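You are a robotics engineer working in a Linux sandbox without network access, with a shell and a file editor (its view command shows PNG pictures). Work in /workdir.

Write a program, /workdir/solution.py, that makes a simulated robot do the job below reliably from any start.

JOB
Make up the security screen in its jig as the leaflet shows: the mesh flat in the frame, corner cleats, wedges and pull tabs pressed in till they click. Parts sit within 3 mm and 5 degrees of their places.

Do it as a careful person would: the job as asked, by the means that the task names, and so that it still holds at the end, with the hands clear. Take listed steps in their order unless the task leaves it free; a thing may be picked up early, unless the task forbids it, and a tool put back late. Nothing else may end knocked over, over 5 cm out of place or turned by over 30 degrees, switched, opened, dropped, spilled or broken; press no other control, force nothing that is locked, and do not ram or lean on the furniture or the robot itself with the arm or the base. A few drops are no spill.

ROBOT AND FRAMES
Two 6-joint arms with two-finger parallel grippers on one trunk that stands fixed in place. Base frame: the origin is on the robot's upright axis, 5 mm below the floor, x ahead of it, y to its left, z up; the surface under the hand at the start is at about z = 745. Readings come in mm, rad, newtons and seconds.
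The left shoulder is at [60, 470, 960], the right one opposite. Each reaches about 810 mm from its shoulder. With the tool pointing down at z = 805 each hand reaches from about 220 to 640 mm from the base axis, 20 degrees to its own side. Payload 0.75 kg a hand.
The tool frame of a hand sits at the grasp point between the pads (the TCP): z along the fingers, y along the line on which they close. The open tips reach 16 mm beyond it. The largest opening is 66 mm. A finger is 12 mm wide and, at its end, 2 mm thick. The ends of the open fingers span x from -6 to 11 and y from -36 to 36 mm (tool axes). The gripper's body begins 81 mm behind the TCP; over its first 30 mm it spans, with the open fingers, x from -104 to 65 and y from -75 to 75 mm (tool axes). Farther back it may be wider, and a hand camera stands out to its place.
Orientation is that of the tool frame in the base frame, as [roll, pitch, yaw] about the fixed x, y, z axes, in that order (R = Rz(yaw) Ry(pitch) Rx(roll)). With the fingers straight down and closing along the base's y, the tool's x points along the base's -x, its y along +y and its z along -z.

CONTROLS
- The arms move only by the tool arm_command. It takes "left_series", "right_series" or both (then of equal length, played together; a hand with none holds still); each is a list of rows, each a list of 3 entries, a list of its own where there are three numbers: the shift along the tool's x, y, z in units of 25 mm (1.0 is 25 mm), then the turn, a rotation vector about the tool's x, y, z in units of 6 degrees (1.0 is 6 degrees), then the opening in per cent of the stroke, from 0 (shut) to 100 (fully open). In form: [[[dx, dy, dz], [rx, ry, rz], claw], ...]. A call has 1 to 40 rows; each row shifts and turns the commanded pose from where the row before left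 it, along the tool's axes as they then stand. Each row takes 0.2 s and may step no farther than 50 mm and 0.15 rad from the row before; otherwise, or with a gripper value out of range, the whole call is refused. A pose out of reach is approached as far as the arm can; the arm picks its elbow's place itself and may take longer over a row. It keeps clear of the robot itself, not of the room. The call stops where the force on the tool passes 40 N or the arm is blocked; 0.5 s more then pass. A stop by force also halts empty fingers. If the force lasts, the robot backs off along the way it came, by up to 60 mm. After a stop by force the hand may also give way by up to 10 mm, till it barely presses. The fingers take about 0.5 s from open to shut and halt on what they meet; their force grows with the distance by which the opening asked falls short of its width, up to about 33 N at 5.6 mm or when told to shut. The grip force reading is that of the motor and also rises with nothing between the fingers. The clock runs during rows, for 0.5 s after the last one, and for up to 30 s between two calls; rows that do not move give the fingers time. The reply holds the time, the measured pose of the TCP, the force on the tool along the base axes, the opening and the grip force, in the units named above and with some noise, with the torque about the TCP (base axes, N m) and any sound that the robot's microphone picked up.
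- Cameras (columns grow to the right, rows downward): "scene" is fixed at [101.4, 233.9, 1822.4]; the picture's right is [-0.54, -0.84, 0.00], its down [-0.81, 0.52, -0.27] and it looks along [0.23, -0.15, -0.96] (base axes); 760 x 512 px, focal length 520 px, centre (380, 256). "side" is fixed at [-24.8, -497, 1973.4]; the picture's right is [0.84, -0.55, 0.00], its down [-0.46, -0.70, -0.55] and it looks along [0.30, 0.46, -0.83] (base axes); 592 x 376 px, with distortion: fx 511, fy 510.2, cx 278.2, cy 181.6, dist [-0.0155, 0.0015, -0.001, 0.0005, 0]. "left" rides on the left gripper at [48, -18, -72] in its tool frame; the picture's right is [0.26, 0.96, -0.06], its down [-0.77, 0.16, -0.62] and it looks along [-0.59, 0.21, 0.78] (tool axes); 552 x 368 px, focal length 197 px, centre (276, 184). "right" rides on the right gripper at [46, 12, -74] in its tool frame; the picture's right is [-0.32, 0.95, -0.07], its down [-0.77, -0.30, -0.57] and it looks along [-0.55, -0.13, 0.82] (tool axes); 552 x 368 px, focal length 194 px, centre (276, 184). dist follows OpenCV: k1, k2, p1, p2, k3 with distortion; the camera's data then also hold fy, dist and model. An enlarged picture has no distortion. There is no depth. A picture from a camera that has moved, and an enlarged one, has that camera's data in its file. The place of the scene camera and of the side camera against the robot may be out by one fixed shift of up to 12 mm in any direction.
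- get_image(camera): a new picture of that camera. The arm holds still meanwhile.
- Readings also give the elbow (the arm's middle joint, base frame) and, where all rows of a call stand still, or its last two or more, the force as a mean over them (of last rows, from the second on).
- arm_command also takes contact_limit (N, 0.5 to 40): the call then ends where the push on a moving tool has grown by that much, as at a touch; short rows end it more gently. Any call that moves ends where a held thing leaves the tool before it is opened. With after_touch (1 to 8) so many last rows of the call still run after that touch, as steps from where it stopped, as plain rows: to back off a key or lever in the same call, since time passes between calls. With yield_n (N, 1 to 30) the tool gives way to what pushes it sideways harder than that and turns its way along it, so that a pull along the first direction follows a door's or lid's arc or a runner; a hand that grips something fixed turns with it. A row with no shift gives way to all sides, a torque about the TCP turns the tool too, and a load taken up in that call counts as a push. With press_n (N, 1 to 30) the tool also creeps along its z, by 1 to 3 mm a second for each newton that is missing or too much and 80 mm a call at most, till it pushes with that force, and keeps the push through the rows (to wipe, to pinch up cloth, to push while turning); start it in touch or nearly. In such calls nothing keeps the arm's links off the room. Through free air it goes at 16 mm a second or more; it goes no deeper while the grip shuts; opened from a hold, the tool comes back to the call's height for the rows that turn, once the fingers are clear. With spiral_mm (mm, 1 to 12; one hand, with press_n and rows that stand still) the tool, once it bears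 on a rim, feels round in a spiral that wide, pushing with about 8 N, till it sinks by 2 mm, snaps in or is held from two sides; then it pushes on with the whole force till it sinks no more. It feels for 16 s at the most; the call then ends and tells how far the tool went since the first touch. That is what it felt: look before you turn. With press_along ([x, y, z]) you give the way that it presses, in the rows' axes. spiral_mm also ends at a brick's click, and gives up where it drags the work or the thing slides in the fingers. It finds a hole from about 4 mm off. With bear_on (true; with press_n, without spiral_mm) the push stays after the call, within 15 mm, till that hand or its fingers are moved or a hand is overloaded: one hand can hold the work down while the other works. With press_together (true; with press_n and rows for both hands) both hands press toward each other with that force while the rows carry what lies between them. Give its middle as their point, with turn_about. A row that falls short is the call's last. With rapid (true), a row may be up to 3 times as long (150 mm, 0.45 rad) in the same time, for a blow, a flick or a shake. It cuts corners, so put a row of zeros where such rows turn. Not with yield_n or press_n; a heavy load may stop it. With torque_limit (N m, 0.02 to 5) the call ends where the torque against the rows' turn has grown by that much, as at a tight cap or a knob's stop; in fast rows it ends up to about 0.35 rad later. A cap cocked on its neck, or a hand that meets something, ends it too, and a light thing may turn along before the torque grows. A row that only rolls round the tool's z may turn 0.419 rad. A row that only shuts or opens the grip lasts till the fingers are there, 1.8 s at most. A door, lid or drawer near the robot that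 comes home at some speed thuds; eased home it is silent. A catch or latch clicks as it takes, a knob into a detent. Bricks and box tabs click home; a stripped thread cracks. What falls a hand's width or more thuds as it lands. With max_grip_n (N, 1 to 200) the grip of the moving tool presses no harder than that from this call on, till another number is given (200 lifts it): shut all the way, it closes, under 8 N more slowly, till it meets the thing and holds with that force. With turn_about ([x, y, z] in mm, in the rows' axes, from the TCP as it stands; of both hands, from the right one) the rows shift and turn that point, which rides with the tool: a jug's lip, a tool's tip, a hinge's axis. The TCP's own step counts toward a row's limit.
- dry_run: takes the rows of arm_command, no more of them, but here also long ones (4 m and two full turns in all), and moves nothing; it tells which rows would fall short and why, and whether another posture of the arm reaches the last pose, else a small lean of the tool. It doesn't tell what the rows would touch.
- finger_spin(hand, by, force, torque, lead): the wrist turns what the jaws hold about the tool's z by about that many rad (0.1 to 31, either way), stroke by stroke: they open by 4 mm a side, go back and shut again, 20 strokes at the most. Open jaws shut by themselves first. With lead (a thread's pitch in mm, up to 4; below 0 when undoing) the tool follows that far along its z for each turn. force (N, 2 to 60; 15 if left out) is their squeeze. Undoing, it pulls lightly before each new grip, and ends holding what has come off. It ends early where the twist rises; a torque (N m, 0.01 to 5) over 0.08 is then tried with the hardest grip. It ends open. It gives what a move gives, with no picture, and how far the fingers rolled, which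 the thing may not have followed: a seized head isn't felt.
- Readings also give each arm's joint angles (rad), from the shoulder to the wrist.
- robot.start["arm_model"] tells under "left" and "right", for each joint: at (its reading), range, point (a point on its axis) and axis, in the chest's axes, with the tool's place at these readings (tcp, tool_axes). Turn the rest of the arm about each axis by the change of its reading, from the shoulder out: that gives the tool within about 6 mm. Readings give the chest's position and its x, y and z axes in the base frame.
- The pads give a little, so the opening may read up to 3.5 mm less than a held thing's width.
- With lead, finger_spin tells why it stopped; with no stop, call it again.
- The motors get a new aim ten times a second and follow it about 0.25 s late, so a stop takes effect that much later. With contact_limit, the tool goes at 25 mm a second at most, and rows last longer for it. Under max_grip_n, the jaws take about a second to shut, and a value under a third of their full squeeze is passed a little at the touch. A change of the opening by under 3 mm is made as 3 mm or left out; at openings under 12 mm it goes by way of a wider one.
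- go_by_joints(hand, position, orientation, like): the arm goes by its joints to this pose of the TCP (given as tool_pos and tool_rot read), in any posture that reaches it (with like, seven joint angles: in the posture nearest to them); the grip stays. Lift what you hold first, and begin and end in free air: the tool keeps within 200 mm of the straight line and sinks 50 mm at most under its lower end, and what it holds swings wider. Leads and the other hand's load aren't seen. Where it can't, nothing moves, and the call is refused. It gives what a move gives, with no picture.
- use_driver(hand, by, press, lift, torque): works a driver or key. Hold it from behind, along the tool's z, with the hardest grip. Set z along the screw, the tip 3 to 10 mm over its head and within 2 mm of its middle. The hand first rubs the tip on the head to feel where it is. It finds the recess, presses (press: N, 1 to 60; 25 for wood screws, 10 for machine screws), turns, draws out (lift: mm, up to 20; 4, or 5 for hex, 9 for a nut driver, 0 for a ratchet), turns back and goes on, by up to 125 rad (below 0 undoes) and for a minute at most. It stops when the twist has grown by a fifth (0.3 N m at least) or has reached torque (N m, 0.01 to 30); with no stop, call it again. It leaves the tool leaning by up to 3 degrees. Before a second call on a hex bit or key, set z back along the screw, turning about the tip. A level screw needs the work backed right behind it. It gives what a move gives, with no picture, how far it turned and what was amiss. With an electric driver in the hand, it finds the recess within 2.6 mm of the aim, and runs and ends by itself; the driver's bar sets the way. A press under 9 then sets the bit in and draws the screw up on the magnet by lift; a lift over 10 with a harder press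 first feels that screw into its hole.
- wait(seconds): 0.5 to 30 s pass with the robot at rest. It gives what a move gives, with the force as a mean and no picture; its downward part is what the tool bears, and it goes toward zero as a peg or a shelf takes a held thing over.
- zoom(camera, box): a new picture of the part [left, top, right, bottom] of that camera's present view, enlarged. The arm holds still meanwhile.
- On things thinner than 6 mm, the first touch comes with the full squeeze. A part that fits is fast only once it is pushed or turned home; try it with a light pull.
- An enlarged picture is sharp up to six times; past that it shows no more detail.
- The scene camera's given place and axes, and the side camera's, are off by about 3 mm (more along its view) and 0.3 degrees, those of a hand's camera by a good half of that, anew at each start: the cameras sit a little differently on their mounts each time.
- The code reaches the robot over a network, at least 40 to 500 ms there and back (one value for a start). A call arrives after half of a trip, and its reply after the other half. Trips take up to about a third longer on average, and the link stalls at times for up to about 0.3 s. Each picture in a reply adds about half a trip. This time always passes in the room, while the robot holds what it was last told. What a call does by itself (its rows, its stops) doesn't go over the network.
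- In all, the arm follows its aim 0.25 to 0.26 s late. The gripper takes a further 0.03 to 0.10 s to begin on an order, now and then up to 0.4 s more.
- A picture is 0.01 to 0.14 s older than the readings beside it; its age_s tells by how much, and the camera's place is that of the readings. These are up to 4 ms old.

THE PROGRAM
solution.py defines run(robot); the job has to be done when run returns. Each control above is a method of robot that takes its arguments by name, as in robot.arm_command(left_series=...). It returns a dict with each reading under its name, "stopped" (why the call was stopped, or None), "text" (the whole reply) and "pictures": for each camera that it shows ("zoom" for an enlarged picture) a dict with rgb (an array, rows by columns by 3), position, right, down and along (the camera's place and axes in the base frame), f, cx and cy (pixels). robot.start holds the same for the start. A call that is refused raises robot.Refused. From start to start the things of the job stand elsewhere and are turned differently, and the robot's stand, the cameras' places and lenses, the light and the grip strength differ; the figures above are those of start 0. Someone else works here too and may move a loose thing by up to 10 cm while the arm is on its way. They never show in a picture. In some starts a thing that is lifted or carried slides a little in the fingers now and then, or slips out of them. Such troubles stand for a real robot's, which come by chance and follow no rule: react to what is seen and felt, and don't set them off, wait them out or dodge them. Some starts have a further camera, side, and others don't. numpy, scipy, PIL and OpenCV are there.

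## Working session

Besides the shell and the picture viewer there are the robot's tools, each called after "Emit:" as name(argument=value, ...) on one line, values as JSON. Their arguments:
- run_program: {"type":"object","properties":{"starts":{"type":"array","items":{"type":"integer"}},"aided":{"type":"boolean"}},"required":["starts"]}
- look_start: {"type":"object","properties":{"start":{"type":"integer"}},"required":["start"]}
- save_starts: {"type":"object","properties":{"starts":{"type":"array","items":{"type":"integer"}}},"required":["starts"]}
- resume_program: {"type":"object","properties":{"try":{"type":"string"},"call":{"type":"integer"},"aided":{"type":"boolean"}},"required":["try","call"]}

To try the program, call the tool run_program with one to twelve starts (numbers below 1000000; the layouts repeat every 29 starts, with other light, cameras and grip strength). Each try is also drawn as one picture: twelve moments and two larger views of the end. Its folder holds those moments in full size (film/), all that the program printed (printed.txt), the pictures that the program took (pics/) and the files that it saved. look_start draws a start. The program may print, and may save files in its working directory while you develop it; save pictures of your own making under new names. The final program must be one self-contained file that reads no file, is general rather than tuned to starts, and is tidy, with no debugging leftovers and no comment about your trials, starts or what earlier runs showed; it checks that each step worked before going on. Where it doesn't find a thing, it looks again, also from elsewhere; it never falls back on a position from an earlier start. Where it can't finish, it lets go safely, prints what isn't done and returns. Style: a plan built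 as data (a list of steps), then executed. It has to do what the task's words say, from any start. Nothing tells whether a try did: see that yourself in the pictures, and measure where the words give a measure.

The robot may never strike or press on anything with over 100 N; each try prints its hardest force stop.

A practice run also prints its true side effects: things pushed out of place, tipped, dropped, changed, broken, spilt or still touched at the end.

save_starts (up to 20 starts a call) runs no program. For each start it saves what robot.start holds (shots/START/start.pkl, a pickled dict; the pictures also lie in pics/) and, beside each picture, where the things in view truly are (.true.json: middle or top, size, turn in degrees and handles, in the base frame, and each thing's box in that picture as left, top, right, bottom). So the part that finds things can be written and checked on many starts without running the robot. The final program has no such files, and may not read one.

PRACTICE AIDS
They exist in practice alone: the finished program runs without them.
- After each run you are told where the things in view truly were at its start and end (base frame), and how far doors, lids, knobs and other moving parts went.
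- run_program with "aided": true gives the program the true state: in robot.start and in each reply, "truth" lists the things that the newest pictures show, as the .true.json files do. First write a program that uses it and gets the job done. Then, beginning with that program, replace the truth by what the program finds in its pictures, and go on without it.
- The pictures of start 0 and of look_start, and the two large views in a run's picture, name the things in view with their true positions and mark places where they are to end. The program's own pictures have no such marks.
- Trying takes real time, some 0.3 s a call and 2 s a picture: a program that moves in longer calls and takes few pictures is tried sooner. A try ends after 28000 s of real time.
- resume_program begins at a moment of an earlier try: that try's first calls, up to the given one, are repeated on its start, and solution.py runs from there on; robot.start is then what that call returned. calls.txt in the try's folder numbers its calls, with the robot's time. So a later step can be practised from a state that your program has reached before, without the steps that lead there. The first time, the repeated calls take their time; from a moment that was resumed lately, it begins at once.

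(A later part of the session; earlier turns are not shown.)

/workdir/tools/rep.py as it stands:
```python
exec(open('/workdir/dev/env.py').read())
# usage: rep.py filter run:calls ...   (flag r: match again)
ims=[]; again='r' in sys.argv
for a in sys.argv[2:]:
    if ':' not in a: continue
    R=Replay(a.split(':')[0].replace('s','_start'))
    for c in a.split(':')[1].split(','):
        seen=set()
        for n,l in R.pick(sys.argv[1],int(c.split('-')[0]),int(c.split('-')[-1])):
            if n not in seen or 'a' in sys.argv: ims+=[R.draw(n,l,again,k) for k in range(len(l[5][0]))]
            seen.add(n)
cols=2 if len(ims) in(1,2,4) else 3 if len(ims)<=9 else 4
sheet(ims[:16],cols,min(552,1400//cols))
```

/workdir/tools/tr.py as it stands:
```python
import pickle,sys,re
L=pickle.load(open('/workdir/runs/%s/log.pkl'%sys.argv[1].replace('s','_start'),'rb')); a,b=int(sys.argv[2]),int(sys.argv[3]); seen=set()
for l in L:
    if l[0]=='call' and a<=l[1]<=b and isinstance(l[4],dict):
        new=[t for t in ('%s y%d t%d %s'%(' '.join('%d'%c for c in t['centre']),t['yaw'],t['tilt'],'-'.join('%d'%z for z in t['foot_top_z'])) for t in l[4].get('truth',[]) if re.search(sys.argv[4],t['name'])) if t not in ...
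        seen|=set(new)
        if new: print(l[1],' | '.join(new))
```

View /workdir/runs/019_start3/film.png

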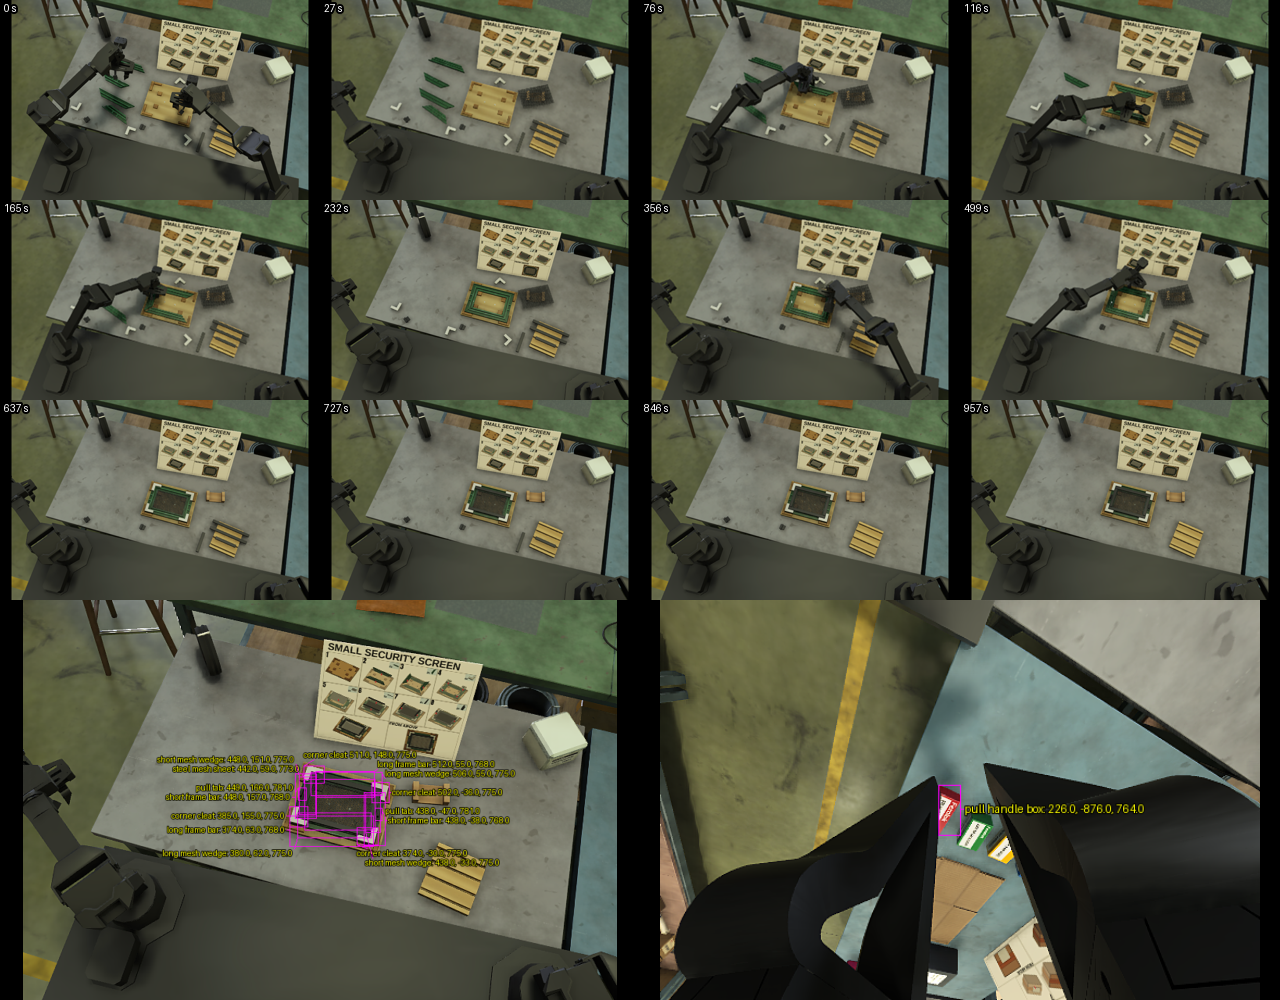

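```bash
cd /workdir && cat src/c_match.py | sed -n 1,235p
```

```text
# ---------------------------------------------------------------- matching models to pictures

Edges = namedtuple('Edges', 'points normals contrast weight blur')
Match = namedtuple('Match', 'motion information score share count')


class View:
    """A picture with the pose of its camera (x right, y down, z along the view)."""

    def __init__(self, picture, pose=None):
        self.rgb = np.asarray(picture['rgb'], np.float32)
        self.focal = picture['f']
        self.centre = np.array([picture['cx'], picture['cy']]) - 0.5
        self.size = np.array(self.rgb.shape[1::-1])
        self.told = shift(np.array(picture['position'], float))
        u, _, v = np.linalg.svd(np.array([picture[axis] for axis in ('right', 'down', 'along')], float).T)
        self.told[:3, :3] = u @ v
        self.pose = self.told if pose is None else pose
        self.smooth = cv2.GaussianBlur(self.rgb, (0, 0), 0.6)

    def project(self, points):
        """Pixels and depths of the points."""
        local = (np.asarray(points, float) - self.pose[:3, 3]) @ self.pose[:3, :3]
        return self.centre + self.focal * local[..., :2] / np.maximum(local[..., 2:], 1e-3), local[..., 2]

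    def rays(self, pixels):
        """Directions through the pixels, each of unit depth."""
        flat = (np.asarray(pixels, float) - self.centre) / self.focal
        return flat @ self.pose[:3, :2].T + self.pose[:3, 2]

    def shows(self, pixels, margin=4):
        return ((pixels > margin) & (pixels < self.size - 1 - margin)).all(-1)

    def woven(self, point):
        """A copy in which wire mesh near the point shows as a plain dark sheet, and its shadow doesn't."""
        patch = np.ones([int(0.575 * WIRE_PITCH * self.focal / max(self.project(point)[1], 40)) * 2 + 3] * 2)
        tone = np.log(self.smooth.mean(2) + 20)
        weave = (cv2.morphologyEx(tone, cv2.MORPH_CLOSE, patch) - cv2.morphologyEx(tone, cv2.MORPH_OPEN, patch)) ** 2
        mesh = weave / (weave + (0.04 + 2 * np.sqrt(np.percentile(weave, 25))) ** 2)
        view = copy.copy(self)
        view.smooth = np.float32(np.dstack([130 - 80 * mesh] * 3))
        return view


def sample(image, pixels):
    pixels = pixels.astype(np.float32)
    return cv2.remap(image, pixels[..., 0], pixels[..., 1], cv2.INTER_LINEAR, borderMode=cv2.BORDER_REPLICATE)


def first_hits(view, pixels, bodies, floor):
    """Depth, point, normal and colour of what the models show at the pixels; the table is the backdrop."""
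    eye, rays = view.pose[:3, 3], view.rays(pixels)
    depth = (floor - eye[2]) / np.minimum(rays[:, 2], -1e-3)
    normals, colours = np.tile(Z, (len(rays), 1)), np.tile(np.array(GREY, float), (len(rays), 1))
    nearest = np.full(len(rays), np.inf)
    for shape, pose in bodies:
        hit, length, normal, colour = shape.cast(apply(inv(pose), eye), rays @ pose[:3, :3])
        nearer = length < nearest[hit]
        hit = hit[nearer]
        nearest[hit], normals[hit], colours[hit] = length[nearer], normal[nearer] @ pose[:3, :3].T, colour[nearer]
    return nearest, eye + rays * np.where(np.isfinite(nearest), nearest, depth)[:, None], normals, colours


def visible_edges(view, bodies, others, most=700):
    """Points on those edges of the bodies that should show in the view, with the contrast to expect."""
    eye, found = view.pose[:3, 3], []
    for shape, pose in bodies:
        points, tangents = apply(pose, shape.points), shape.tangents @ pose[:3, :3].T
        pixels, depth = view.project(points)
        run = view.project(points + Shape.SPACING * tangents)[0] - pixels
        rank = shape.rank / np.maximum(np.linalg.norm(run, axis=1), 1e-6)
        use = view.shows(pixels) & (depth > 20) & (rank < 0.3)
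        found.append((points[use], tangents[use], pixels[use], depth[use], unit(run[use]), rank[use],
                      shape.first[use] @ pose[:3, :3].T, shape.second[use] @ pose[:3, :3].T, shape.rounding[use]))
    found = [np.concatenate(column) for column in zip(*found)]
    facing = np.array([((eye - found[0]) * normals).sum(1) > 0 for normals in found[6:8]])
    use = np.flatnonzero(facing.any(0))
    use = use[np.argsort(found[5][use])[:3 * most]]
    points, tangents, pixels, depth, run, _, first, second, rounding = (column[use] for column in found)
    outline = ~facing.all(0)[use]
    across = run[:, ::-1] * (-1, 1)

    beside = np.vstack([pixels - 1.1 * across, pixels + 1.1 * across])
    hits = first_hits(view, beside, [*bodies, *others], points[:, 2].min(initial=eye[2]) - 1)
    depths, spots, normals, colours = (np.array(np.split(column, 2)) for column in hits)
    own = np.abs(((points - spots) * normals).sum(2)) < 0.1
    tones = np.log(colours * (0.65 + 0.35 * normals[..., 2:]) + 20)
    step = np.log((colours[1] + 20) / (colours[0] + 20))
    lighter = step.mean(1, keepdims=True)
    by_hue = (np.abs(lighter) < 0.2) & (np.ptp(step, axis=1, keepdims=True) > 0.35)
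    contrast = np.where(by_hue, 1.5 * (step - lighter), tones[1] - tones[0])
    strength = np.linalg.norm(contrast, axis=1)
    seen = (own | (depths > depth)).all(0) & ((strength > 0.02) | ~own.all(0) | (normals[0] != normals[1]).any(1))

    skin = unit(np.cross(points - eye, tangents))
    skin = np.where(outline[:, None], skin * np.sign((skin * (first + second)).sum(1))[:, None], unit(first + second))
    points = points + rounding[:, None] * (skin - first - second)
    blur = np.hypot(1, np.where(outline, 0.1, 0.6) * rounding * view.focal / depth)
    sure = (strength > 0.45) & (colours[0] != colours[1]).any(1)
    use = np.flatnonzero(seen)[:most]
    return Edges(points[use], across[use], (unit(contrast) * sure[:, None])[use],
                 np.where(sure, 1.0, np.clip(strength, 0.25, 0.6))[use], blur[use])


def edge_rates(view, edges, pivot):
    """How far each edge point moves across its edge, in pixels, for each component of a twist."""
    pixels, depth = view.project(edges.points)
    slope = np.c_[edges.normals * view.focal, -(edges.normals * (pixels - view.centre)).sum(1)] / depth[:, None]
    slope = slope @ view.pose[:3, :3].T
    return np.c_[slope, np.cross(edges.points - pivot, slope)]


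def edge_evidence(steps, contrast, half):
    """How much the steps of log colour look like the expected edges, from 0 to 1."""
    size = np.where(contrast.any(-1), np.maximum((steps * contrast).sum(-1), 0) / 2, np.linalg.norm(steps, axis=-1))
    return size ** 2 / (size ** 2 + half ** 2)


def edge_peaks(view, edges, reach, count):
    """The likeliest picture edges across each model edge: their offsets in pixels and their evidence."""
    offsets = np.arange(-reach - 2, reach + 2.01, 0.5)
    lines = view.project(edges.points)[0][:, None] + offsets[:, None] * edges.normals[:, None]
    along = edges.normals[:, None, ::-1] * (-1, 1)
    profile = sum(sample(view.smooth, lines + k * along) for k in (-2.4, -1.2, 0, 1.2, 2.4)) / 5
    slope = np.linalg.norm(profile[:, 4:-2] - profile[:, 2:-4], axis=2)
    before, here, after = slope[:, :-2], slope[:, 1:-1], slope[:, 2:]
    tones = np.log(profile + 20)
    evidence = edge_evidence(tones[:, 7:-1] - tones[:, 1:-7], edges.contrast[:, None], 0.12)
    evidence *= (here >= before) & (here > after)
    places = offsets[4:-4] + np.clip(0.25 * (before - after) / np.minimum(before - 2 * here + after, -1e-6), -1, 1)
    best = np.argsort(-evidence, axis=1)[:, :count]
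    return np.take_along_axis(places, best, 1), np.take_along_axis(evidence, best, 1)


def draws(covariance, count):
    """Twists spread by the covariance; the first is zero."""
    values, axes = np.linalg.eigh(covariance)
    noise = np.random.default_rng(count).standard_normal((count, 6))
    noise[0] = 0
    return noise * np.sqrt(np.maximum(values, 0)) @ axes.T


def distinct(twists, scores, rates, spacing, count):
    """The best twists that move the edges differently from each other."""
    metric, kept = rates.T @ rates / len(rates), []
    twists = twists[np.argsort(-scores)]
    while len(twists) and len(kept) < count:
        kept.append(twists[0])
        gaps = twists - twists[0]
        twists = twists[((gaps @ metric) * gaps).sum(1) > spacing ** 2]
    return kept


def rough_twists(view, edges, pivot, doubt, count):
    """Searches widely, on a blurred picture, for twists that lay the model's edges near edges."""
    rates = edge_rates(view, edges, pivot)
    edges = Edges(*(column[:220] for column in edges))
    tones = np.log(view.smooth + 20)
    stiffness = np.linalg.inv(doubt)

    def scores(twists, blur):
        image = cv2.GaussianBlur(tones, (0, 0), blur)
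        turns = Rotation.from_rotvec(twists[:, 3:]).as_matrix()
        pixels = view.project((edges.points - pivot) @ turns.transpose(0, 2, 1) + (pivot + twists[:, None, :3]))[0]
        steps = sample(image, pixels + 1.5 * blur * edges.normals) - sample(image, pixels - 1.5 * blur * edges.normals)
        fit = edge_evidence(steps, edges.contrast.astype(np.float32), 0.25) @ edges.weight / edges.weight.sum()
        return fit - 0.004 * ((twists @ stiffness) * twists).sum(1)

    twists = 1.2 * draws(doubt, 2500)
    for blur, keep in ((4.0, 24), (2.5, 16)):
        best = distinct(twists, scores(twists, blur), rates, 1.5 * blur, keep)
        local = np.linalg.inv(stiffness + rates.T @ rates / len(rates) / (0.6 * blur) ** 2)
        twists = (np.array(best)[:, None] + draws(local, 60)).reshape(-1, 6)
    return distinct(twists, scores(twists, 2.0), rates, 6.0, count)


def settle(rates, peaks, edges, stiffness, pull, twists, windows):
    """Moves each twist to where the model's edges lie on peaks; gives the best, its fit and information."""
    places, evidence = (column.astype(np.float32) for column in peaks)
    products = (rates[:, :, None] * rates[:, None]).reshape(-1, 36)
    for window in windows:
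        width = (window * edges.blur).astype(np.float32)
        moved = (twists @ rates.T).astype(np.float32)
        bond = evidence / (1 + ((places - moved[..., None]) / width[:, None]) ** 2) ** 2
        choice = bond.argmax(2)
        aims = places[np.arange(len(places)), choice]
        bond = np.take_along_axis(bond, choice[..., None], 2)[..., 0] * edges.weight
        weights = bond / width ** 2
        information = (weights @ products).reshape(-1, 6, 6)
        twists = np.linalg.solve(information + stiffness, ((weights * aims) @ rates + stiffness @ pull)[..., None])[..., 0]
    best = np.argmax(bond.sum(1) - 0.7 * (((twists - pull) @ stiffness) * (twists - pull)).sum(1))
    return twists[best], bond[best].sum(), information[best]


def match(sights, bodies, pivot, doubt):
    """The rigid motion of the bodies that fits the pictures best.

    sights are pairs of a view and the other bodies in it; doubt is the covariance of a twist about the pivot.
    """
    stiffness = np.linalg.inv(doubt)
    nothing = Match(np.eye(4), np.zeros((6, 6)), -np.inf, 0.0, 0.0)

    def refined(motion, reach, starts, windows):
        moved = [Body(shape, motion @ pose) for shape, pose in bodies]
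        about = apply(motion, pivot)
        traced = [(view, visible_edges(view, moved, others)) for view, others in sights]
        traced = [(view, edges) for view, edges in traced if len(edges.points) > 5]
        if not traced:
            return nothing
        rates = np.vstack([edge_rates(view, edges, about) for view, edges in traced])
        peaks = [np.vstack(column) for column in zip(*(edge_peaks(*pair, reach, 2 + reach // 4) for pair in traced))]
        edges = Edges(*(np.concatenate(column) for column in zip(*(edges for _, edges in traced))))
        local = np.linalg.inv(stiffness + rates.T @ rates / len(rates) / (reach / 5) ** 2)
        pull = -twist_between(np.eye(4), motion, pivot)
        twist, fit, information = settle(rates, peaks, edges, stiffness, pull, draws(local, starts), windows)
        total = edges.weight.sum()
        score = fit - 0.3 * total - 0.7 * (twist - pull) @ stiffness @ (twist - pull)
        return Match(twisted(motion, twist, about), information, score, fit / total, fit)

    view, others = sights[0]
    edges = visible_edges(view, bodies, others)
    if len(edges.points) <= 5:
        return nothing
    rates = edge_rates(view, edges, pivot)
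    spread = np.sqrt(((rates @ doubt) * rates).sum(1).mean())
    twists = rough_twists(view, edges, pivot, doubt, 3) if spread > 4 else [np.zeros(6)]
    trials = [refined(twisted(np.eye(4), twist, pivot), 12, 40, (4, 3, 2.5, 2, 1.5, 1.5)) for twist in twists]
    trials = [refined(trial.motion, 6, 8, (2.5, 2, 1.5, 1.5)) for trial in sorted(trials, key=lambda t: -t.score)[:2]]
    return refined(max(trials, key=lambda trial: trial.score).motion, 4, 1, (1.5, 1.3, 1.3, 1.3))


def best_guess(sights, shape, pivot, guesses):
    """Matches each guess of (pose, doubt, head start); gives the pose that fits best and the share of its edges."""
    trials = [(match(sights, [Body(shape, pose)], pivot, doubt), pose, start) for pose, doubt, start in guesses]
    found, pose, _ = max(trials, key=lambda trial: trial[0].score + trial[2])
```

```bash
cd /workdir && python3 tools/show.py 019_start0 390 414 nmv | cut -c1-170; python3 tools/tr.py 019s0 385 415 'long mesh wedge'; python3 tools/rep.py 'watch_load|review' 019s0:393-413
```

```text
390 glide [ -0.   -0.  -13.6] err [ 0.5  0.2 -0.1  0.2  0.  -0.1]
392 glide [ 0.  0. 35.] err [0.1 1.  0.  0.2 0.  0.1]
393    look.learn 0.73/200 [ 0.2  0.5  0.2 -0.1 -0.1 -0.1]
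393    watch_load.best_guess 0.85/94 [ 0.   0.  -1.3 -0.2 -0.8 -0.2]
393    watch_load.best_guess 0.85/93 [ 0.2  0.1 -1.9  0.1 -0.1 -0.1]
393    pick w 14.8 in hand [ 0.7  0.  -1.1  0.6 -0.7 -0.2]
394 arrive [-0.   1.2 -3.   0.   0.1 -0.1] lag [ 4 -7 -8  5  5  0]
395    look.learn 0.76/122 [ 0.1 -0.  -0.2 -0.   0.2  0. ]
395    watch_load.best_guess 0.47/35 [ 0.   0.  -0.  -0.1 -0.   0. ]
395    watch_load.best_guess 0.54/38 [ 0.   0.  -2.2  0.9  0.4 -0. ]
396 arrive [ 0.   0.3 -1.6  0.2  0.2  0.2] lag [  4 -13   2   5  -3   4]
397 arrive [ 0.2  0.5 -0.6  0.1 -0.1 -0.1] lag [  4 -10  -5   2   3   2]
398    look.learn 0.72/107 [-0.2  0.3 -0.3 -0.   0.2  0.1]
398    watch_load.best_guess 0.43/33 [ 0.   0.  -0.  -0.1 -0.  -0. ]
398    watch_load.best_guess 0.50/35 [ 0.   0.  -1.9  0.9  0.3 -0. ]
399 glide [ -0.   -0.  -12.4] err [ 0.5 -0.3  4.  -0.  -0.2 -0.1]
401    lower [ 0.1 -0.7  3.9 -0.2  0.1 -0.3]
403    press 6.0 False
404    look.learn 0.70/99 [ 0.1  0.2 -0.6 -0.   0.2  0. ]
404    watch_load.best_guess 0.44/32 [ 0.1  0.  -0.3  0.5  0.2  0.2]
404    watch_load.best_guess 0.61/31 [ 0.   0.2 -1.7  4.   0.6  0.1]
410    press 30.0 False
412 glide [ 0.  0. 30.] err [-2.1  2.2 -5.5  0.6  0.5 -0. ]
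413    look.learn 0.71/123 [ 0.2  0.3  0.1 -0.   0.2 -0. ]
413    review.best_guess 0.35/26 [ 0.3  0.  -0.   0.   0.   0.1]
413    review.best_guess 0.41/30 [-0.3  0.  -0.2  0.5  0.2  0.9]
413   ! seat the long wedge is not where it was put
385 282 137 752 y100 t0 745-760 | 354 -232 761 y-85 t0 754-769
391 283 138 752 y100 t0 745-760
392 283 138 787 y100 t0 779-795
393 283 139 787 y100 t0 779-795
394 521 113 799 y-85 t2 791-808
395 521 113 799 y-85 t2 790-807
396 521 111 783 y-84 t2 775-791
397 521 111 784 y-85 t2 775-792
398 521 112 784 y-85 t2 775-792
399 521 112 776 y-85 t3 764-787
402 521 112 775 y-85 t2 764-787
403 521 111 775 y-85 t2 764-787
411 521 111 776 y-85 t2 764-787
```

View /tmp/a.png

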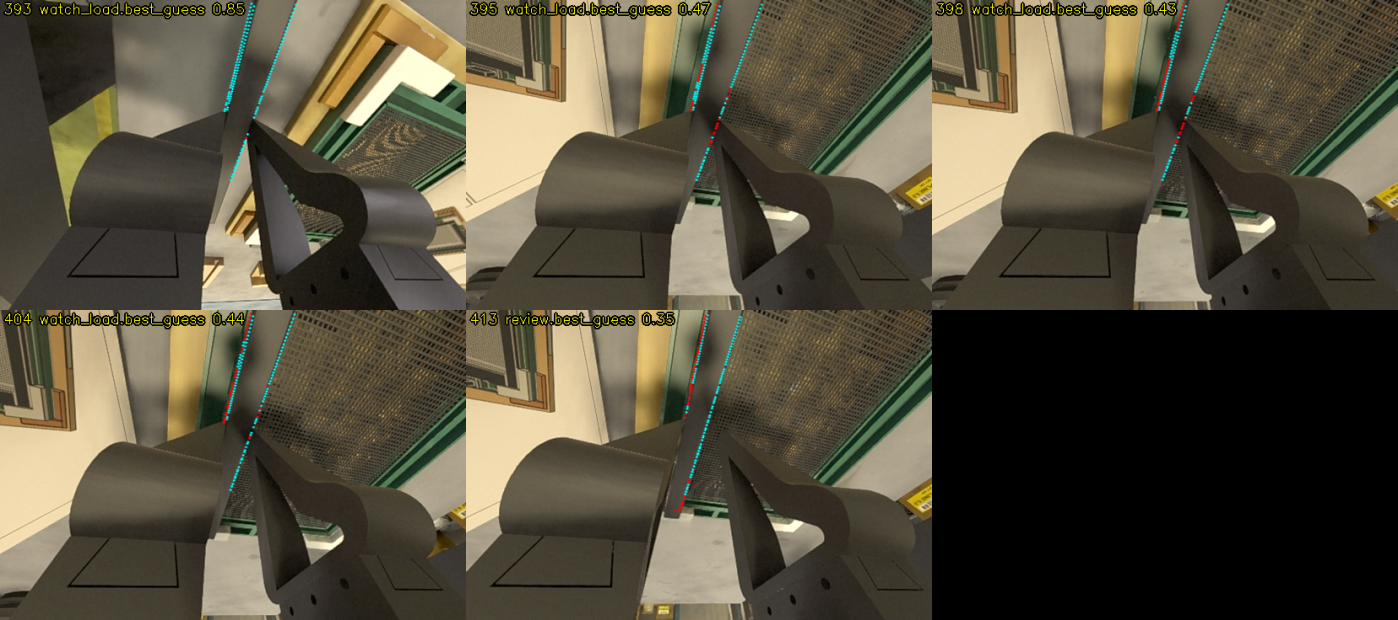

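```bash
cd /workdir && python3 tools/show.py 019_start5 0 820 n | cut -c1-170 | awk '/STEP 8/{p=1} p' | grep -v 'press 6.0 False'
```

```text
501 STEP 8 mesh
503    survey m[ 585 -473  769]
506    inspect [-325.7 -104.4    1.9    0.3    0.4  -13.8]
529    spread right cost 0.0 at [-74.   0.   1.] z [90. -0.] off [-0.  -0.   1.3  0.   0.   0. ] click False
531    watch_sheet [ 5.  -0.5  1.3 -0.   0.  -0.3] [5.4 1.3]
538    touch 0.6
543    haul right cost 0.0 at [-29.9  20.    2.8] z [-10.   0.] to [ 517.5 -135.8  767.1]
545    watch_sheet [ 0.8  0.1  1.3 -0.   0.   0. ] [0.8 1.3]
552    touch -0.2
560    haul right cost 0.0 at [-29.9   0.    2.8] z [-10.   0.] to [ 513.1 -136.4  767.1]
562    watch_sheet [-0.1 -1.   1.3  0.   0.  -0.1] [1.2 1.3]
562 STEP 9 far long wedge
563    survey lw[ 406 -451  758] lw[ 366 -442  758]
576    pick w 14.6 in hand [ 0.1 -0.3 -0.5 -0.1 -0.1 -0.1]
601    lower [ 1.9 -0.8  2.5 -0.1 -0.6  0.2]
602 arm_command None ['heard: snap']
603    press 6.0 True
606    seat right cost 0.2 at [-24.4   0.    9.5] z [10.  0.] off [ 1.  -0.7  1.3  1.   0.9  0.7] click True
606 STEP 10 near long wedge
614    pick w 14.6 in hand [-0.6  0.3 -0.5 -0.2  0.2 -0. ]
623    lower [ 0.6 -0.8  3.3  0.4 -0.3 -0.1]
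628 arm_command None ['heard: snap']
629    press 30.0 True
631    seat right cost 0.0 at [0.  0.  8.6] z [0. 0.] off [ 0.  -0.4  2.1  0.2  0.6  0.1] click True
631 STEP 11 right short wedge
633    survey sw[ 407 -305  749] sw[ 297 -299  749]
642    pick w 14.4 in hand [ 0.4  0.1  1.1  0.9 -0.9 -0.2]
651    lower [-0.3 -0.6  1.2 -0.1  0.5 -0.2]
656 arm_command None ['heard: snap']
657    press 30.0 True
659    seat right cost 0.0 at [0.  0.  8.6] z [0. 0.] off [ 0.4 -0.6  7.1 -1.  -1.5 -0.3] click True
659 STEP 12 left short wedge
667    pick w 14.6 in hand [ 1.7 -0.2  1.1 -2.3  0.   0.6]
680    lower [-0.8 -0.5  0.9 -0.  -0.2  0. ]
689    press 30.0 False
692   ! seat the short wedge is not where it was put
710    survey sw[ 411 -439  757]/84
713    inspect [ 76.  412.6 -11.1  60.3  52.8  70.9]
731    survey sw[ 411 -440  757]/83
734    inspect [ 75.3 409.7 -12.4  61.   54.   70.5]
752    survey sw[ 411 -439  757]/84
755    inspect [ 75.8 408.3  -9.5  61.6  54.   70.3]
773    survey sw[ 411 -439  757]/84
776    inspect [ 75.2 410.  -11.7  62.5  55.   70. ]
794    survey sw[ 411 -440  757]/84
797    inspect [ 75.1 407.9 -11.1  61.4  53.9  70.6]
815    survey sw[ 411 -440  757]/84
818   ! inspect the short wedge is not where it was
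```

```bash
cd /workdir && python3 tools/show.py 019_start12 0 9999 n | cut -c1-170 | awk '/STEP 8/{p=1} p' | grep -v 'press 6.0 False' | head -70
```

```text
362 STEP 8 mesh
364    survey m[ 579 -310  770]
367    inspect [-318.4  -75.2    1.9    0.     0.1   11.5]
388    spread right cost 1.0 at [-79.5  20.4   1. ] z [ 72. -18.] off [-0.   0.   1.3  0.   0.   0. ] click False
390    watch_sheet [ 0.3 -5.2  1.3 -0.   0.  -1.3] [7.5 1.3]
400    touch 1.0
406    haul left cost 0.0 at [-24.2  24.6   3.8] z [ 3. 20.] to [477.5   2.9 768.5]
408    watch_sheet [ 2.1  0.8  1.3 -0.   0.   0. ] [2.1 1.3]
415    touch -0.1
418    haul left cost 0.0 at [-20.1 -20.    2.9] z [10.  0.] to [473.5   1.7 768.5]
420    watch_sheet [ 1.3 -0.7  1.3 -0.   0.  -0. ] [1.4 1.3]
427    touch -0.8
432    haul left cost 0.0 at [-20.3  20.    3.8] z [20.  0.] to [474.3   4.2 768.5]
434    watch_sheet [-0.9 -0.3  1.3 -0.   0.  -0.1] [0.9 1.3]
434 STEP 9 far long wedge
435    survey lw[ 593 -145  749]/49 lw[ 437 -294  759]
446    pick w 15.7 in hand [-0.8  0.2 -1.3  0.1  1.2 -0.2]
470    lower [ 1.2  1.2  1.5  0.2 -0.4 -0. ]
475 arm_command None ['heard: snap']
476    press 30.0 True
478    seat right cost 3.3 at [-51.6   0.   11.9] z [35. -6.] off [ -2.6   2.4 -10.4   3.5   7.1   2.1] click True
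478 STEP 10 near long wedge
487   ! pick the long wedge was missed by the fingers
487   ! seat the long wedge was missed by the fingers
505    survey lw[ 601 -142  750]/89
517    pick w 14.7 in hand [-0.8 -1.4 -0.5  0.9 -0.1 -1.3]
522    lower [ 2.1 -2.  -1.2  0.4 -0.1  0.2]
524    relay right cost 8.6 at [-25.8  -4.1   7.7] z [-28. -62.] to [ 562.9 -201.2  750.3]
531   ! pick the long wedge was missed by the fingers
531   ! relay the long wedge was missed by the fingers
549    survey lw[ 558 -196  749]/48
558   ! pick the long wedge was missed by the fingers
558   ! seat the long wedge was missed by the fingers
576    survey lw[ 553 -189  750]/90
590    pick w 16.8 in hand [-0.8  3.1  1.2 -4.4 -0.3  1. ]
600    lower [-3.1  2.7  0.8  0.6 -0.  -0.6]
602    relay right cost 12.6 at [ 0.  -3.1  7.7] z [-20. -67.] to [311.  -17.1 748.6]
618    pick w 17.4 in hand [ 1.7  1.4  2.8 -4.5 -1.4 -0.3]
656    lower [ 3.9 -1.9 11.2 -0.6 -0.7 -0.3]
668    lower [ 3.9 -4.4 10.9 -1.2 -1.1 -0.1]
703    lower [ 2.3 -3.1 11.3 -1.  -0.9  0.1]
745    lower [ 3.5 -4.9 10.9 -0.8 -0.9  0.3]
749   ! seat the long wedge does not go in
757    lower [ 3.2 -2.8  2.4 -0.4 -0.4 -0.4]
763    survey lw[477 -31 777]
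771   ! pick the long wedge was missed by the fingers
771   ! seat the long wedge was missed by the fingers
789    survey lw[701 125 750]
792    inspect [ 102.6 -303.2  -20.6   -2.2   -0.     0.1]
799    touch -1.6
802    haul left cost 9.5 at [72.1 -2.2 19.1] z [-33. -28.] to [683.3 131.1 748.7]
804    inspect [ 110.2 -284.7  -21.    -2.1    0.    -0.3]
808    touch -1.7
811    haul left cost 7.3 at [34.5 -2.4 18.8] z [-30. -25.] to [663.  138.7 748.3]
813    inspect [ 119.  -282.5  -19.6   -2.1    0.3   -0.7]
818    touch -1.6
821    haul left cost 6.0 at [34.2 -2.6 18.3] z [-26. -22.] to [660.6 146.8 749.7]
824   ! pick the long wedge is not where it was
824   ! seat the long wedge is not where it was
842    survey 
853    inspect [  40.7   62.9    6.2    7.5 -178.7   -0.8]
857    survey lw[474 -40 776]/178
860    inspect [  40.3   63.     6.5    7.4 -179.    -0.4]
864    survey lw[474 -40 776]/179
867    inspect [  40.4   63.     6.4    7.3 -179.2   -0.1]
871    survey lw[474 -40 776]/179
874    inspect [  40.3   62.9    6.8    7.4 -179.    -0.5]
878    survey lw[474 -40 776]/179
881    inspect [  40.4   62.7    6.3    7.4 -179.1   -0.4]
```

```bash
cd /workdir && python3 tools/show.py 019_start8 0 1300 n | cut -c1-150 | awk '/STEP 8/{p=1} p' | grep -v -e 'press 6.0 False' -e '! seat the short wedge was' -e '! relay' -e touch | head -75; python3 tools/tr.py 019s5 670 700 'short mesh wedge'
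```

```text
554 STEP 8 mesh
581    survey m[ 660 -268  769]
584    inspect [-328.5  -97.5    0.9   -0.2    0.   -25.2]
605    spread right cost 0.2 at [-81.1  20.9   1. ] z [ 72. -18.] off [-0.   0.   1.3  0.   0.   0. ] click False
607    watch_sheet [-0.8 -0.   1.4 -0.   0.  -0.5] [1.4 1.4]
619    haul left cost 0.0 at [0.8 4.3 4.4] z [ 5. 28.] to [530.4  46.6 769. ]
621    watch_sheet [ 0.  -0.3  1.4 -0.   0.  -0.1] [0.4 1.4]
636    haul left cost 0.0 at [0.8 4.3 4.4] z [ 5. 28.] to [530.4  49.1 769. ]
638    watch_sheet [-0.1  0.1  1.4 -0.   0.  -0.1] [0.3 1.4]
638 STEP 9 far long wedge
651    survey lw[ 516 -271  759] lw[ 472 -273  759]
661    pick w 15.6 in hand [-1.1  0.3 -0.3 -0.   0.4  0.1]
669    lower [-2.1 -0.2  1.1 -0.1  0.3 -0.1]
671    relay right cost 5.0 at [26.2  0.  12. ] z [-35.   0.] to [339.8 162.1 749.9]
681    pick w 15.6 in hand [-0.7 -0.5  0.4  0.3  0.5 -0.1]
691    lower [-0.5 -0.2  0.6 -0.2  0.3 -0. ]
700    press 30.0 False
703    seat left cost 2.0 at [-52.5   0.   12.4] z [41.  0.] off [-0.   0.7 -0.1 -0.1  0.   0. ] click False
710 arm_command None ['heard: snap']
711    press 30.0 True
712 STEP 10 near long wedge
722    pick w 15.6 in hand [-0.1 -0.4  0.6 -0.1 -0.6 -0. ]
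730    lower [ 1.6 -0.6  2.7 -0.3 -0.8 -0.3]
735 arm_command None ['heard: snap']
736    press 30.0 True
738    seat right cost 0.6 at [-26.2   0.   11.5] z [28.  0.] off [ 0.8 -0.8  1.1 -0.1  1.2  0.3] click True
738 STEP 11 right short wedge
753    survey sw[ 327 -228  750]/90 sw[372 -32 750]/90
762    pick w 15.0 in hand [-0.1 -1.   0.2  8.   0.2 -0.3]
767    lower [-0.7 -0.3 -0.3  0.1 -0.2  0.1]
769    relay right cost 12.0 at [ 0.  -5.   7.9] z [  0. -78.] to [340.2  54.3 748.7]
780   ! pick the short wedge was missed by the fingers
809    survey sw[ 327 -228  750]/90 sw[342  49 750]/89
818    pick w 14.6 in hand [-1.6  1.8 -0.  18.2 -0.1 -0.9]
826    lower [-1.   3.8  1.4 -0.4 -0.2  0.3]
828    relay left cost 11.9 at [ 0.  -5.   7.9] z [  0. -78.] to [355.4  86.  748.7]
838   ! pick the short wedge was missed by the fingers
855    survey sw[372  89 749]/49 sw[ 327 -228  750]/90
866    pick w 16.0 in hand [ 4.1  1.2 -3.   0.2 -1.7 -0.1]
874    lower [-1.8  0.6  2.8  0.1  0.2  0.1]
875 arm_command None ['heard: snap']
876    press 6.0 True
879    seat right cost 7.1 at [26.2  0.8  8.6] z [-10. -14.] off [-2.2 -0.5 -0.2  0.1 -0.   0.3] click True
879 STEP 12 left short wedge
889    pick w 17.3 in hand [-0.7  4.   1.2  2.9 -1.2  2.1]
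896    lower [ 2.1  3.7  5.2 -0.8 -0.6  0.5]
898    relay right cost 12.0 at [ 0.  -4.1  7.9] z [ 10. -74.] to [341.6  58.4 748.7]
912    pick w 14.6 in hand [ 3.5  1.8  2.5  2.5 -4.   0.4]
928    lower [-2.8  0.1 13.4  0.6  1.2 -0.1]
939    lower [-2.3  0.7 12.4 -0.   1.  -0.3]
955    lower [-0.7 -0.  13.4 -0.2  0.6  0.1]
967    lower [-1.2  1.3 12.9 -0.1  0.6 -0.2]
971   ! seat the short wedge does not go in
985    lower [ 0.3  1.   3.6  0.1  0.  -0.4]
1004    survey sw[348 126 749]/49
1014   ! pick the short wedge was missed by the fingers
1044    survey sw[ 369 -260  750]
1047   ! pick the short wedge is not where it was
1077    survey sw[ 763 -553  750]
1087   ! pick the short wedge was missed by the fingers
1117    survey sw[ 638 -566  750]
1124   ! pick the short wedge was missed by the fingers
1154    survey sw[ 685 -561  750]
1162   ! pick the short wedge was missed by the fingers
1192    survey sw[ 411 -589  750]
1201   ! pick the short wedge was missed by the fingers
1231    survey sw[ 558 -574  750]
1239   ! pick the short wedge was missed by the fingers
1269    survey sw[ 786 -551  750]
1277   ! pick the short wedge was missed by the fingers
670 507 -231 765 y174 t0 757-772 | 526 -44 775 y-6 t4 766-785
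671 529 -47 779 y-7 t3 771-787
672 525 -44 776 y-7 t2 768-784
673 525 -45 776 y-7 t2 768-784
675 525 -40 777 y-7 t2 770-785
676 526 -44 779 y-7 t2 772-787
678 526 -43 770 y-7 t2 762-778
679 526 -44 767 y-6 t2 759-775
680 527 -44 766 y-6 t1 759-774
681 527 -44 766 y-6 t1 758-774
684 527 -43 766 y-6 t1 758-774
685 527 -44 766 y-6 t0 758-774
686 527 -44 766 y-6 t0 758-773
689 527 -44 767 y-6 t1 758-775
690 527 -43 766 y-6 t0 759-773
691 527 -44 766 y-6 t0 759-773
```

```bash
cd /workdir && python3 tools/show.py 019_start13 0 1300 n | cut -c1-190 | awk '/STEP 8/{p=1} p' | grep -v -e 'press 6.0 False' -e '! seat the short wedge was' -e '! relay' -e touch | head -60
```

```text
506 STEP 8 mesh
521    survey m[ 599 -307  769]
524    inspect [-328.4  -80.     0.3    0.3   -0.3   16.2]
546    spread right cost 1.9 at [-79.7  20.5   1. ] z [ 72. -18.] off [ 0.  -0.   1.3  0.   0.   0. ] click False
548    watch_sheet [-10.7   0.1   1.3  -0.   -0.    0.1] [10.7  1.3]
563    haul right cost 0.0 at [ 24.2 -15.4   3.8] z [-3. 20.] to [504.5   8.9 768.6]
566    watch_sheet [-4.9  0.7  1.3 -0.  -0.  -0. ] [5.  1.3]
578    haul right cost 0.0 at [ 24.2 -15.4   3.8] z [-3. 20.] to [495.9  14.2 768.6]
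581    watch_sheet [-2.9 -0.7  1.3 -0.  -0.  -0.1] [3.  1.3]
598    haul right cost 0.0 at [20.9 21.5  4.4] z [-26.   9.] to [508.    7.2 768.6]
600    watch_sheet [-0.3  0.5  1.3 -0.  -0.   0.1] [0.6 1.3]
613    haul right cost 0.0 at [ 24.2 -15.4   3.8] z [-3. 20.] to [497.6  13.9 768.6]
616    watch_sheet [ 0.7 -1.1  1.3 -0.  -0.   0. ] [1.1 1.3]
616 STEP 9 far long wedge
630    survey lw[ 460 -309  759] lw[ 417 -311  759]
643    pick w 15.4 in hand [-2.1  0.2 -2.4  0.3  0.8  0.1]
658    lower [ 1.6  1.4  1.4  0.5 -0.6  0.4]
666 arm_command None ['heard: snap']
667    press 30.0 True
669    seat right cost 4.2 at [-51.7   0.   12.3] z [41. -5.] off [-2.6 -0.2 -6.6 -0.3  4.  -0.4] click True
669 STEP 10 near long wedge
677    pick w 15.4 in hand [-0.7  0.3 -0.6  0.  -0.1  0. ]
684    lower [-1.4  0.1  2.4  0.4  0.4 -0.1]
690 arm_command None ['heard: snap']
691    press 30.0 True
693    seat right cost 0.1 at [0.  0.  9.9] z [-10.   0.] off [-1.5  0.6  1.5  0.8 -0.4  0.1] click True
693 STEP 11 right short wedge
708    survey sw[ 353 -165  750]
719    pick w 15.4 in hand [0.9 0.3 0.2 1.6 0.9 0.1]
728    lower [-0.5  0.6  0.9  0.1 -0.  -0.1]
733 arm_command None ['heard: snap']
734    press 30.0 True
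736    seat right cost 0.1 at [0.  0.  9.9] z [10.  0.] off [-0.1  0.2 -0.2 -0.3  0.  -0.2] click True
736 STEP 12 left short wedge
752   ! pick the left arm did not get where it was sent
757    survey sw[552  32 787]/53
772   ! pick the left arm did not get where it was sent
772   ! seat the left arm did not get where it was sent
777    survey sw[561  27 783]
784   ! pick the left arm did not get where it was sent
784   ! seat the left arm did not get where it was sent
789    survey sw[582  29 778]
792   ! pick the short wedge is not where it was
792   ! seat the short wedge is not where it was
810    survey 
826   ! pick the left arm did not get where it was sent
```

```bash
cd /workdir && python3 tools/show.py 019_start1 0 330 n | cut -c1-150 | grep -v -e 'press 6.0 False' -e '! relay' -e touch | head -50; python3 tools/tr.py 019s1 0 330 'frame bar' | tail -n 22 | cut -c1-150
```

```text
0 STEP 0 far long bar
24    survey lb[669 284 749] lb[495 303 749]
43    pick w 34.0 in hand [ 1.8  0.3 -0.3 -0.8 -0.3 -0.6]
59    lower [ 0.3 -0.3 -0.   0.1 -0.4  0.2]
65    seat left cost 3.9 at [49.1 17.   7.6] z [-28. -10.] off [-0.8 -0.2  0.6  1.9 -0.4  0. ] click False
65 STEP 1 near long bar
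74    pick w 34.0 in hand [ 1.   0.1  0.7  0.5 -0.1 -0.1]
75 arm_command stopped in row 10 (left hand): the held thing left the tool; the commanded pose is now the measured one ['stopped in row 10 (left hand)
75   ! seat the long bar slipped out of the fingers
81    survey lb[591 151 768]
90    pick w 33.5 in hand [-0.4 -0.   2.3 -1.  -0.2 -0.8]
100    lower [-0.7 -0.2  1.1 -0.3 -0.1  0. ]
106    seat left cost 0.2 at [ 0.  17.   3.7] z [20.  0.] off [ 2.1  0.4  0.9  1.2  0.1 -0. ] click False
106 STEP 2 left short bar
108    survey sb[564 285 749] sb[377 269 749]
118    pick w 33.2 in hand [ 0.2  0.1  0.8 -0.2 -0.3 -0.2]
127    lower [-0.6  0.6  1.7 -0.1  0.2  0.2]
133    seat left cost 0.0 at [ 0.  17.   2.9] z [-10.   0.] off [ 0.2 -0.5  0.2 -0.1 -0.   0.1] click False
133 STEP 3 right short bar
141    pick w 33.2 in hand [ 1.  -0.  -0.7 -0.9  0.2 -0.1]
148    lower [0.8 0.2 0.3 0.2 0.  0.1]
150    relay left cost 3.5 at [ 0.  17.   3.7] z [-20.   0.] to [459.9  -4.1 773.2]
171    pick w 33.2 in hand [-0.4  0.1  0.6  0.4 -0.3 -0.2]
182    lower [ 0.4  1.5  4.1 -0.3 -0.6  0.1]
188    seat right cost 0.2 at [ 0.  17.   3.7] z [20.  0.] off [ 0.8  0.9  8.6 -6.7 -6.4  0.2] click False
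198    pick w 33.5 in hand [ 2.9 -0.1  3.4 -0.  -0.3 -1.9]
205    lower [-0.   1.5  4.   0.4 -0.3 -0. ]
211    seat right cost 0.2 at [-13.2  17.    2.9] z [10.  0.] off [-0.2  1.6  8.3 -7.  -6.3  0.6] click False
220    pick w 33.2 in hand [ 1.9  0.2  2.5  0.2 -0.1 -0.1]
228    lower [ 0.7  1.4  3.8  0.4 -0.4  0.4]
234    seat right cost 0.2 at [-13.2  17.    2.9] z [10.  0.] off [ 0.5  1.4  8.1 -8.9 -6.1  0.4] click False
243    pick w 33.2 in hand [ 0.2  0.2  2.2 -0.4  0.1 -0.2]
250    lower [ 1.2  1.4  3.5  0.1 -0.3  0.3]
256    seat right cost 0.2 at [-13.2  17.    2.9] z [10.  0.] off [ 0.3  1.5  7.7 -7.  -7.   0.4] click False
265    pick w 33.2 in hand [-0.   0.2  1.8 -0.2  0.1  0. ]
277    lower [ 1.6  1.3  4.   0.3 -0.3  0.2]
283    seat right cost 0.2 at [-13.2  17.    2.9] z [10.  0.] off [-0.4  0.7  7.9 -7.  -6.7  0.1] click False
292    pick w 33.2 in hand [-0.3  0.2 -0.6 -0.  -0.1  0.4]
301    lower [ 1.3  1.6  5.   0.1 -0.2  0.2]
307    seat right cost 0.2 at [-13.2  17.    2.9] z [10.  0.] off [-0.   1.3  8.  -6.9 -6.8  0.6] click False
315    pick w 33.2 in hand [0.1 0.2 0.1 0.3 0.5 0.1]
325    lower [ 1.   1.4  3.6 -0.1 -0.2  0.3]
270 534 -89 778 y5 t0 772-785
271 534 -88 778 y5 t0 772-785
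272 536 -90 777 y5 t0 770-784
273 534 -89 779 y5 t0 772-786
274 534 -89 779 y5 t0 771-786
275 535 -87 765 y5 t2 755-775
276 536 -87 765 y5 t3 754-775
278 536 -87 764 y5 t3 752-775
290 534 -86 767 y6 t10 748-787
291 531 -89 795 y6 t10 776-814
293 533 -90 796 y5 t0 789-803
295 535 -89 777 y5 t0 770-784
296 536 -89 779 y5 t0 772-786
297 534 -88 777 y5 t0 770-785
299 535 -87 765 y5 t2 756-775
305 534 -86 767 y6 t12 748-787
313 535 -86 767 y6 t10 748-786
314 532 -88 794 y6 t10 776-812
315 531 -88 794 y6 t10 776-812
317 534 -90 795 y5 t1 788-802
320 534 -88 778 y5 t0 771-785
329 535 -88 768 y5 t12 748-788
```

```bash
cd /workdir && python3 tools/show.py 019_start6 0 560 n | cut -c1-150 | grep -v -e 'press 6.0 False' -e '! relay' -e touch | head -70
```

```text
0 STEP 0 far long bar
37    survey lb[356 378 750] lb[714 405 750]
56    pick w 38.4 in hand [-1.1  0.   0.1  0.2 -0.3 -0.2]
77    lower [ 0.6 -0.4  1.1  0.2  0.3  0.2]
83    seat left cost 1.0 at [21.6 19.4  4.9] z [-35.   0.] off [-0.4 -0.6  0.2 -0.2 -0.   0. ] click False
83 STEP 1 near long bar
93    pick w 38.4 in hand [ 1.4  0.2  0.8 -0.3 -0.  -0.4]
105    lower [ 0.   0.2  0.7 -0.1 -0.2  0.2]
111    seat left cost 0.7 at [ 0.  19.4  4.9] z [35.  0.] off [ 0.8  0.2  0.   0.2 -0.   0.1] click False
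111 STEP 2 left short bar
142    survey sb[425 345 750]
151 arm_command stopped in row 1 (left hand): the force on the tool passed its limit at 46 N (the readings are from after the stop); the commanded pos
152   ! pick the short bar was missed by the fingers
152   ! seat the short bar was missed by the fingers
186    survey 
200    pick w 39.0 in hand [ 3.2  0.  -4.2  1.2 -1.   0.6]
201 arm_command stopped in row 36 (left hand): the held thing left the tool; the commanded pose is now the measured one ['stopped in row 36 (left hand
201   ! seat the short bar slipped out of the fingers
235    survey 
248    pick w 38.4 in hand [ 0.6  0.2  0.5 -0.  -0.5 -0.7]
256 arm_command stopped in row 6 (left hand): the force on the tool passed its limit at 42 N (the readings are from after the stop); the commanded pos
261 arm_command stopped in row 6 (left hand): the force on the tool passed its limit at 43 N (the readings are from after the stop); the commanded pos
262 arm_command stopped in row 3 (left hand): the force on the tool passed its limit at 40 N (the readings are from after the stop); the commanded pos
297    survey 
327   ! pick the short bar was missed by the fingers
327   ! seat the short bar was missed by the fingers
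360    survey sb[393 328 761]/88
363    inspect [  88.7 -153.6    0.5   54.2  -84.7  -87.3]
396    survey sb[394 330 761]/88
399    inspect [  88.7 -153.4   -0.4   55.4  -86.2  -86.5]
433    survey sb[394 331 761]/88
436    inspect [  87.3 -155.9   -0.1   56.   -87.2  -85.7]
469    survey sb[393 328 761]/88
472    inspect [  89.  -153.5    1.3   54.5  -85.5  -86.6]
507    survey sb[394 331 761]/88
510    inspect [  87.5 -156.5    0.5   55.2  -86.7  -85.8]
543    survey sb[393 327 761]/88
546    inspect [  89.3 -152.9   -0.2   54.9  -85.8  -86.6]
```

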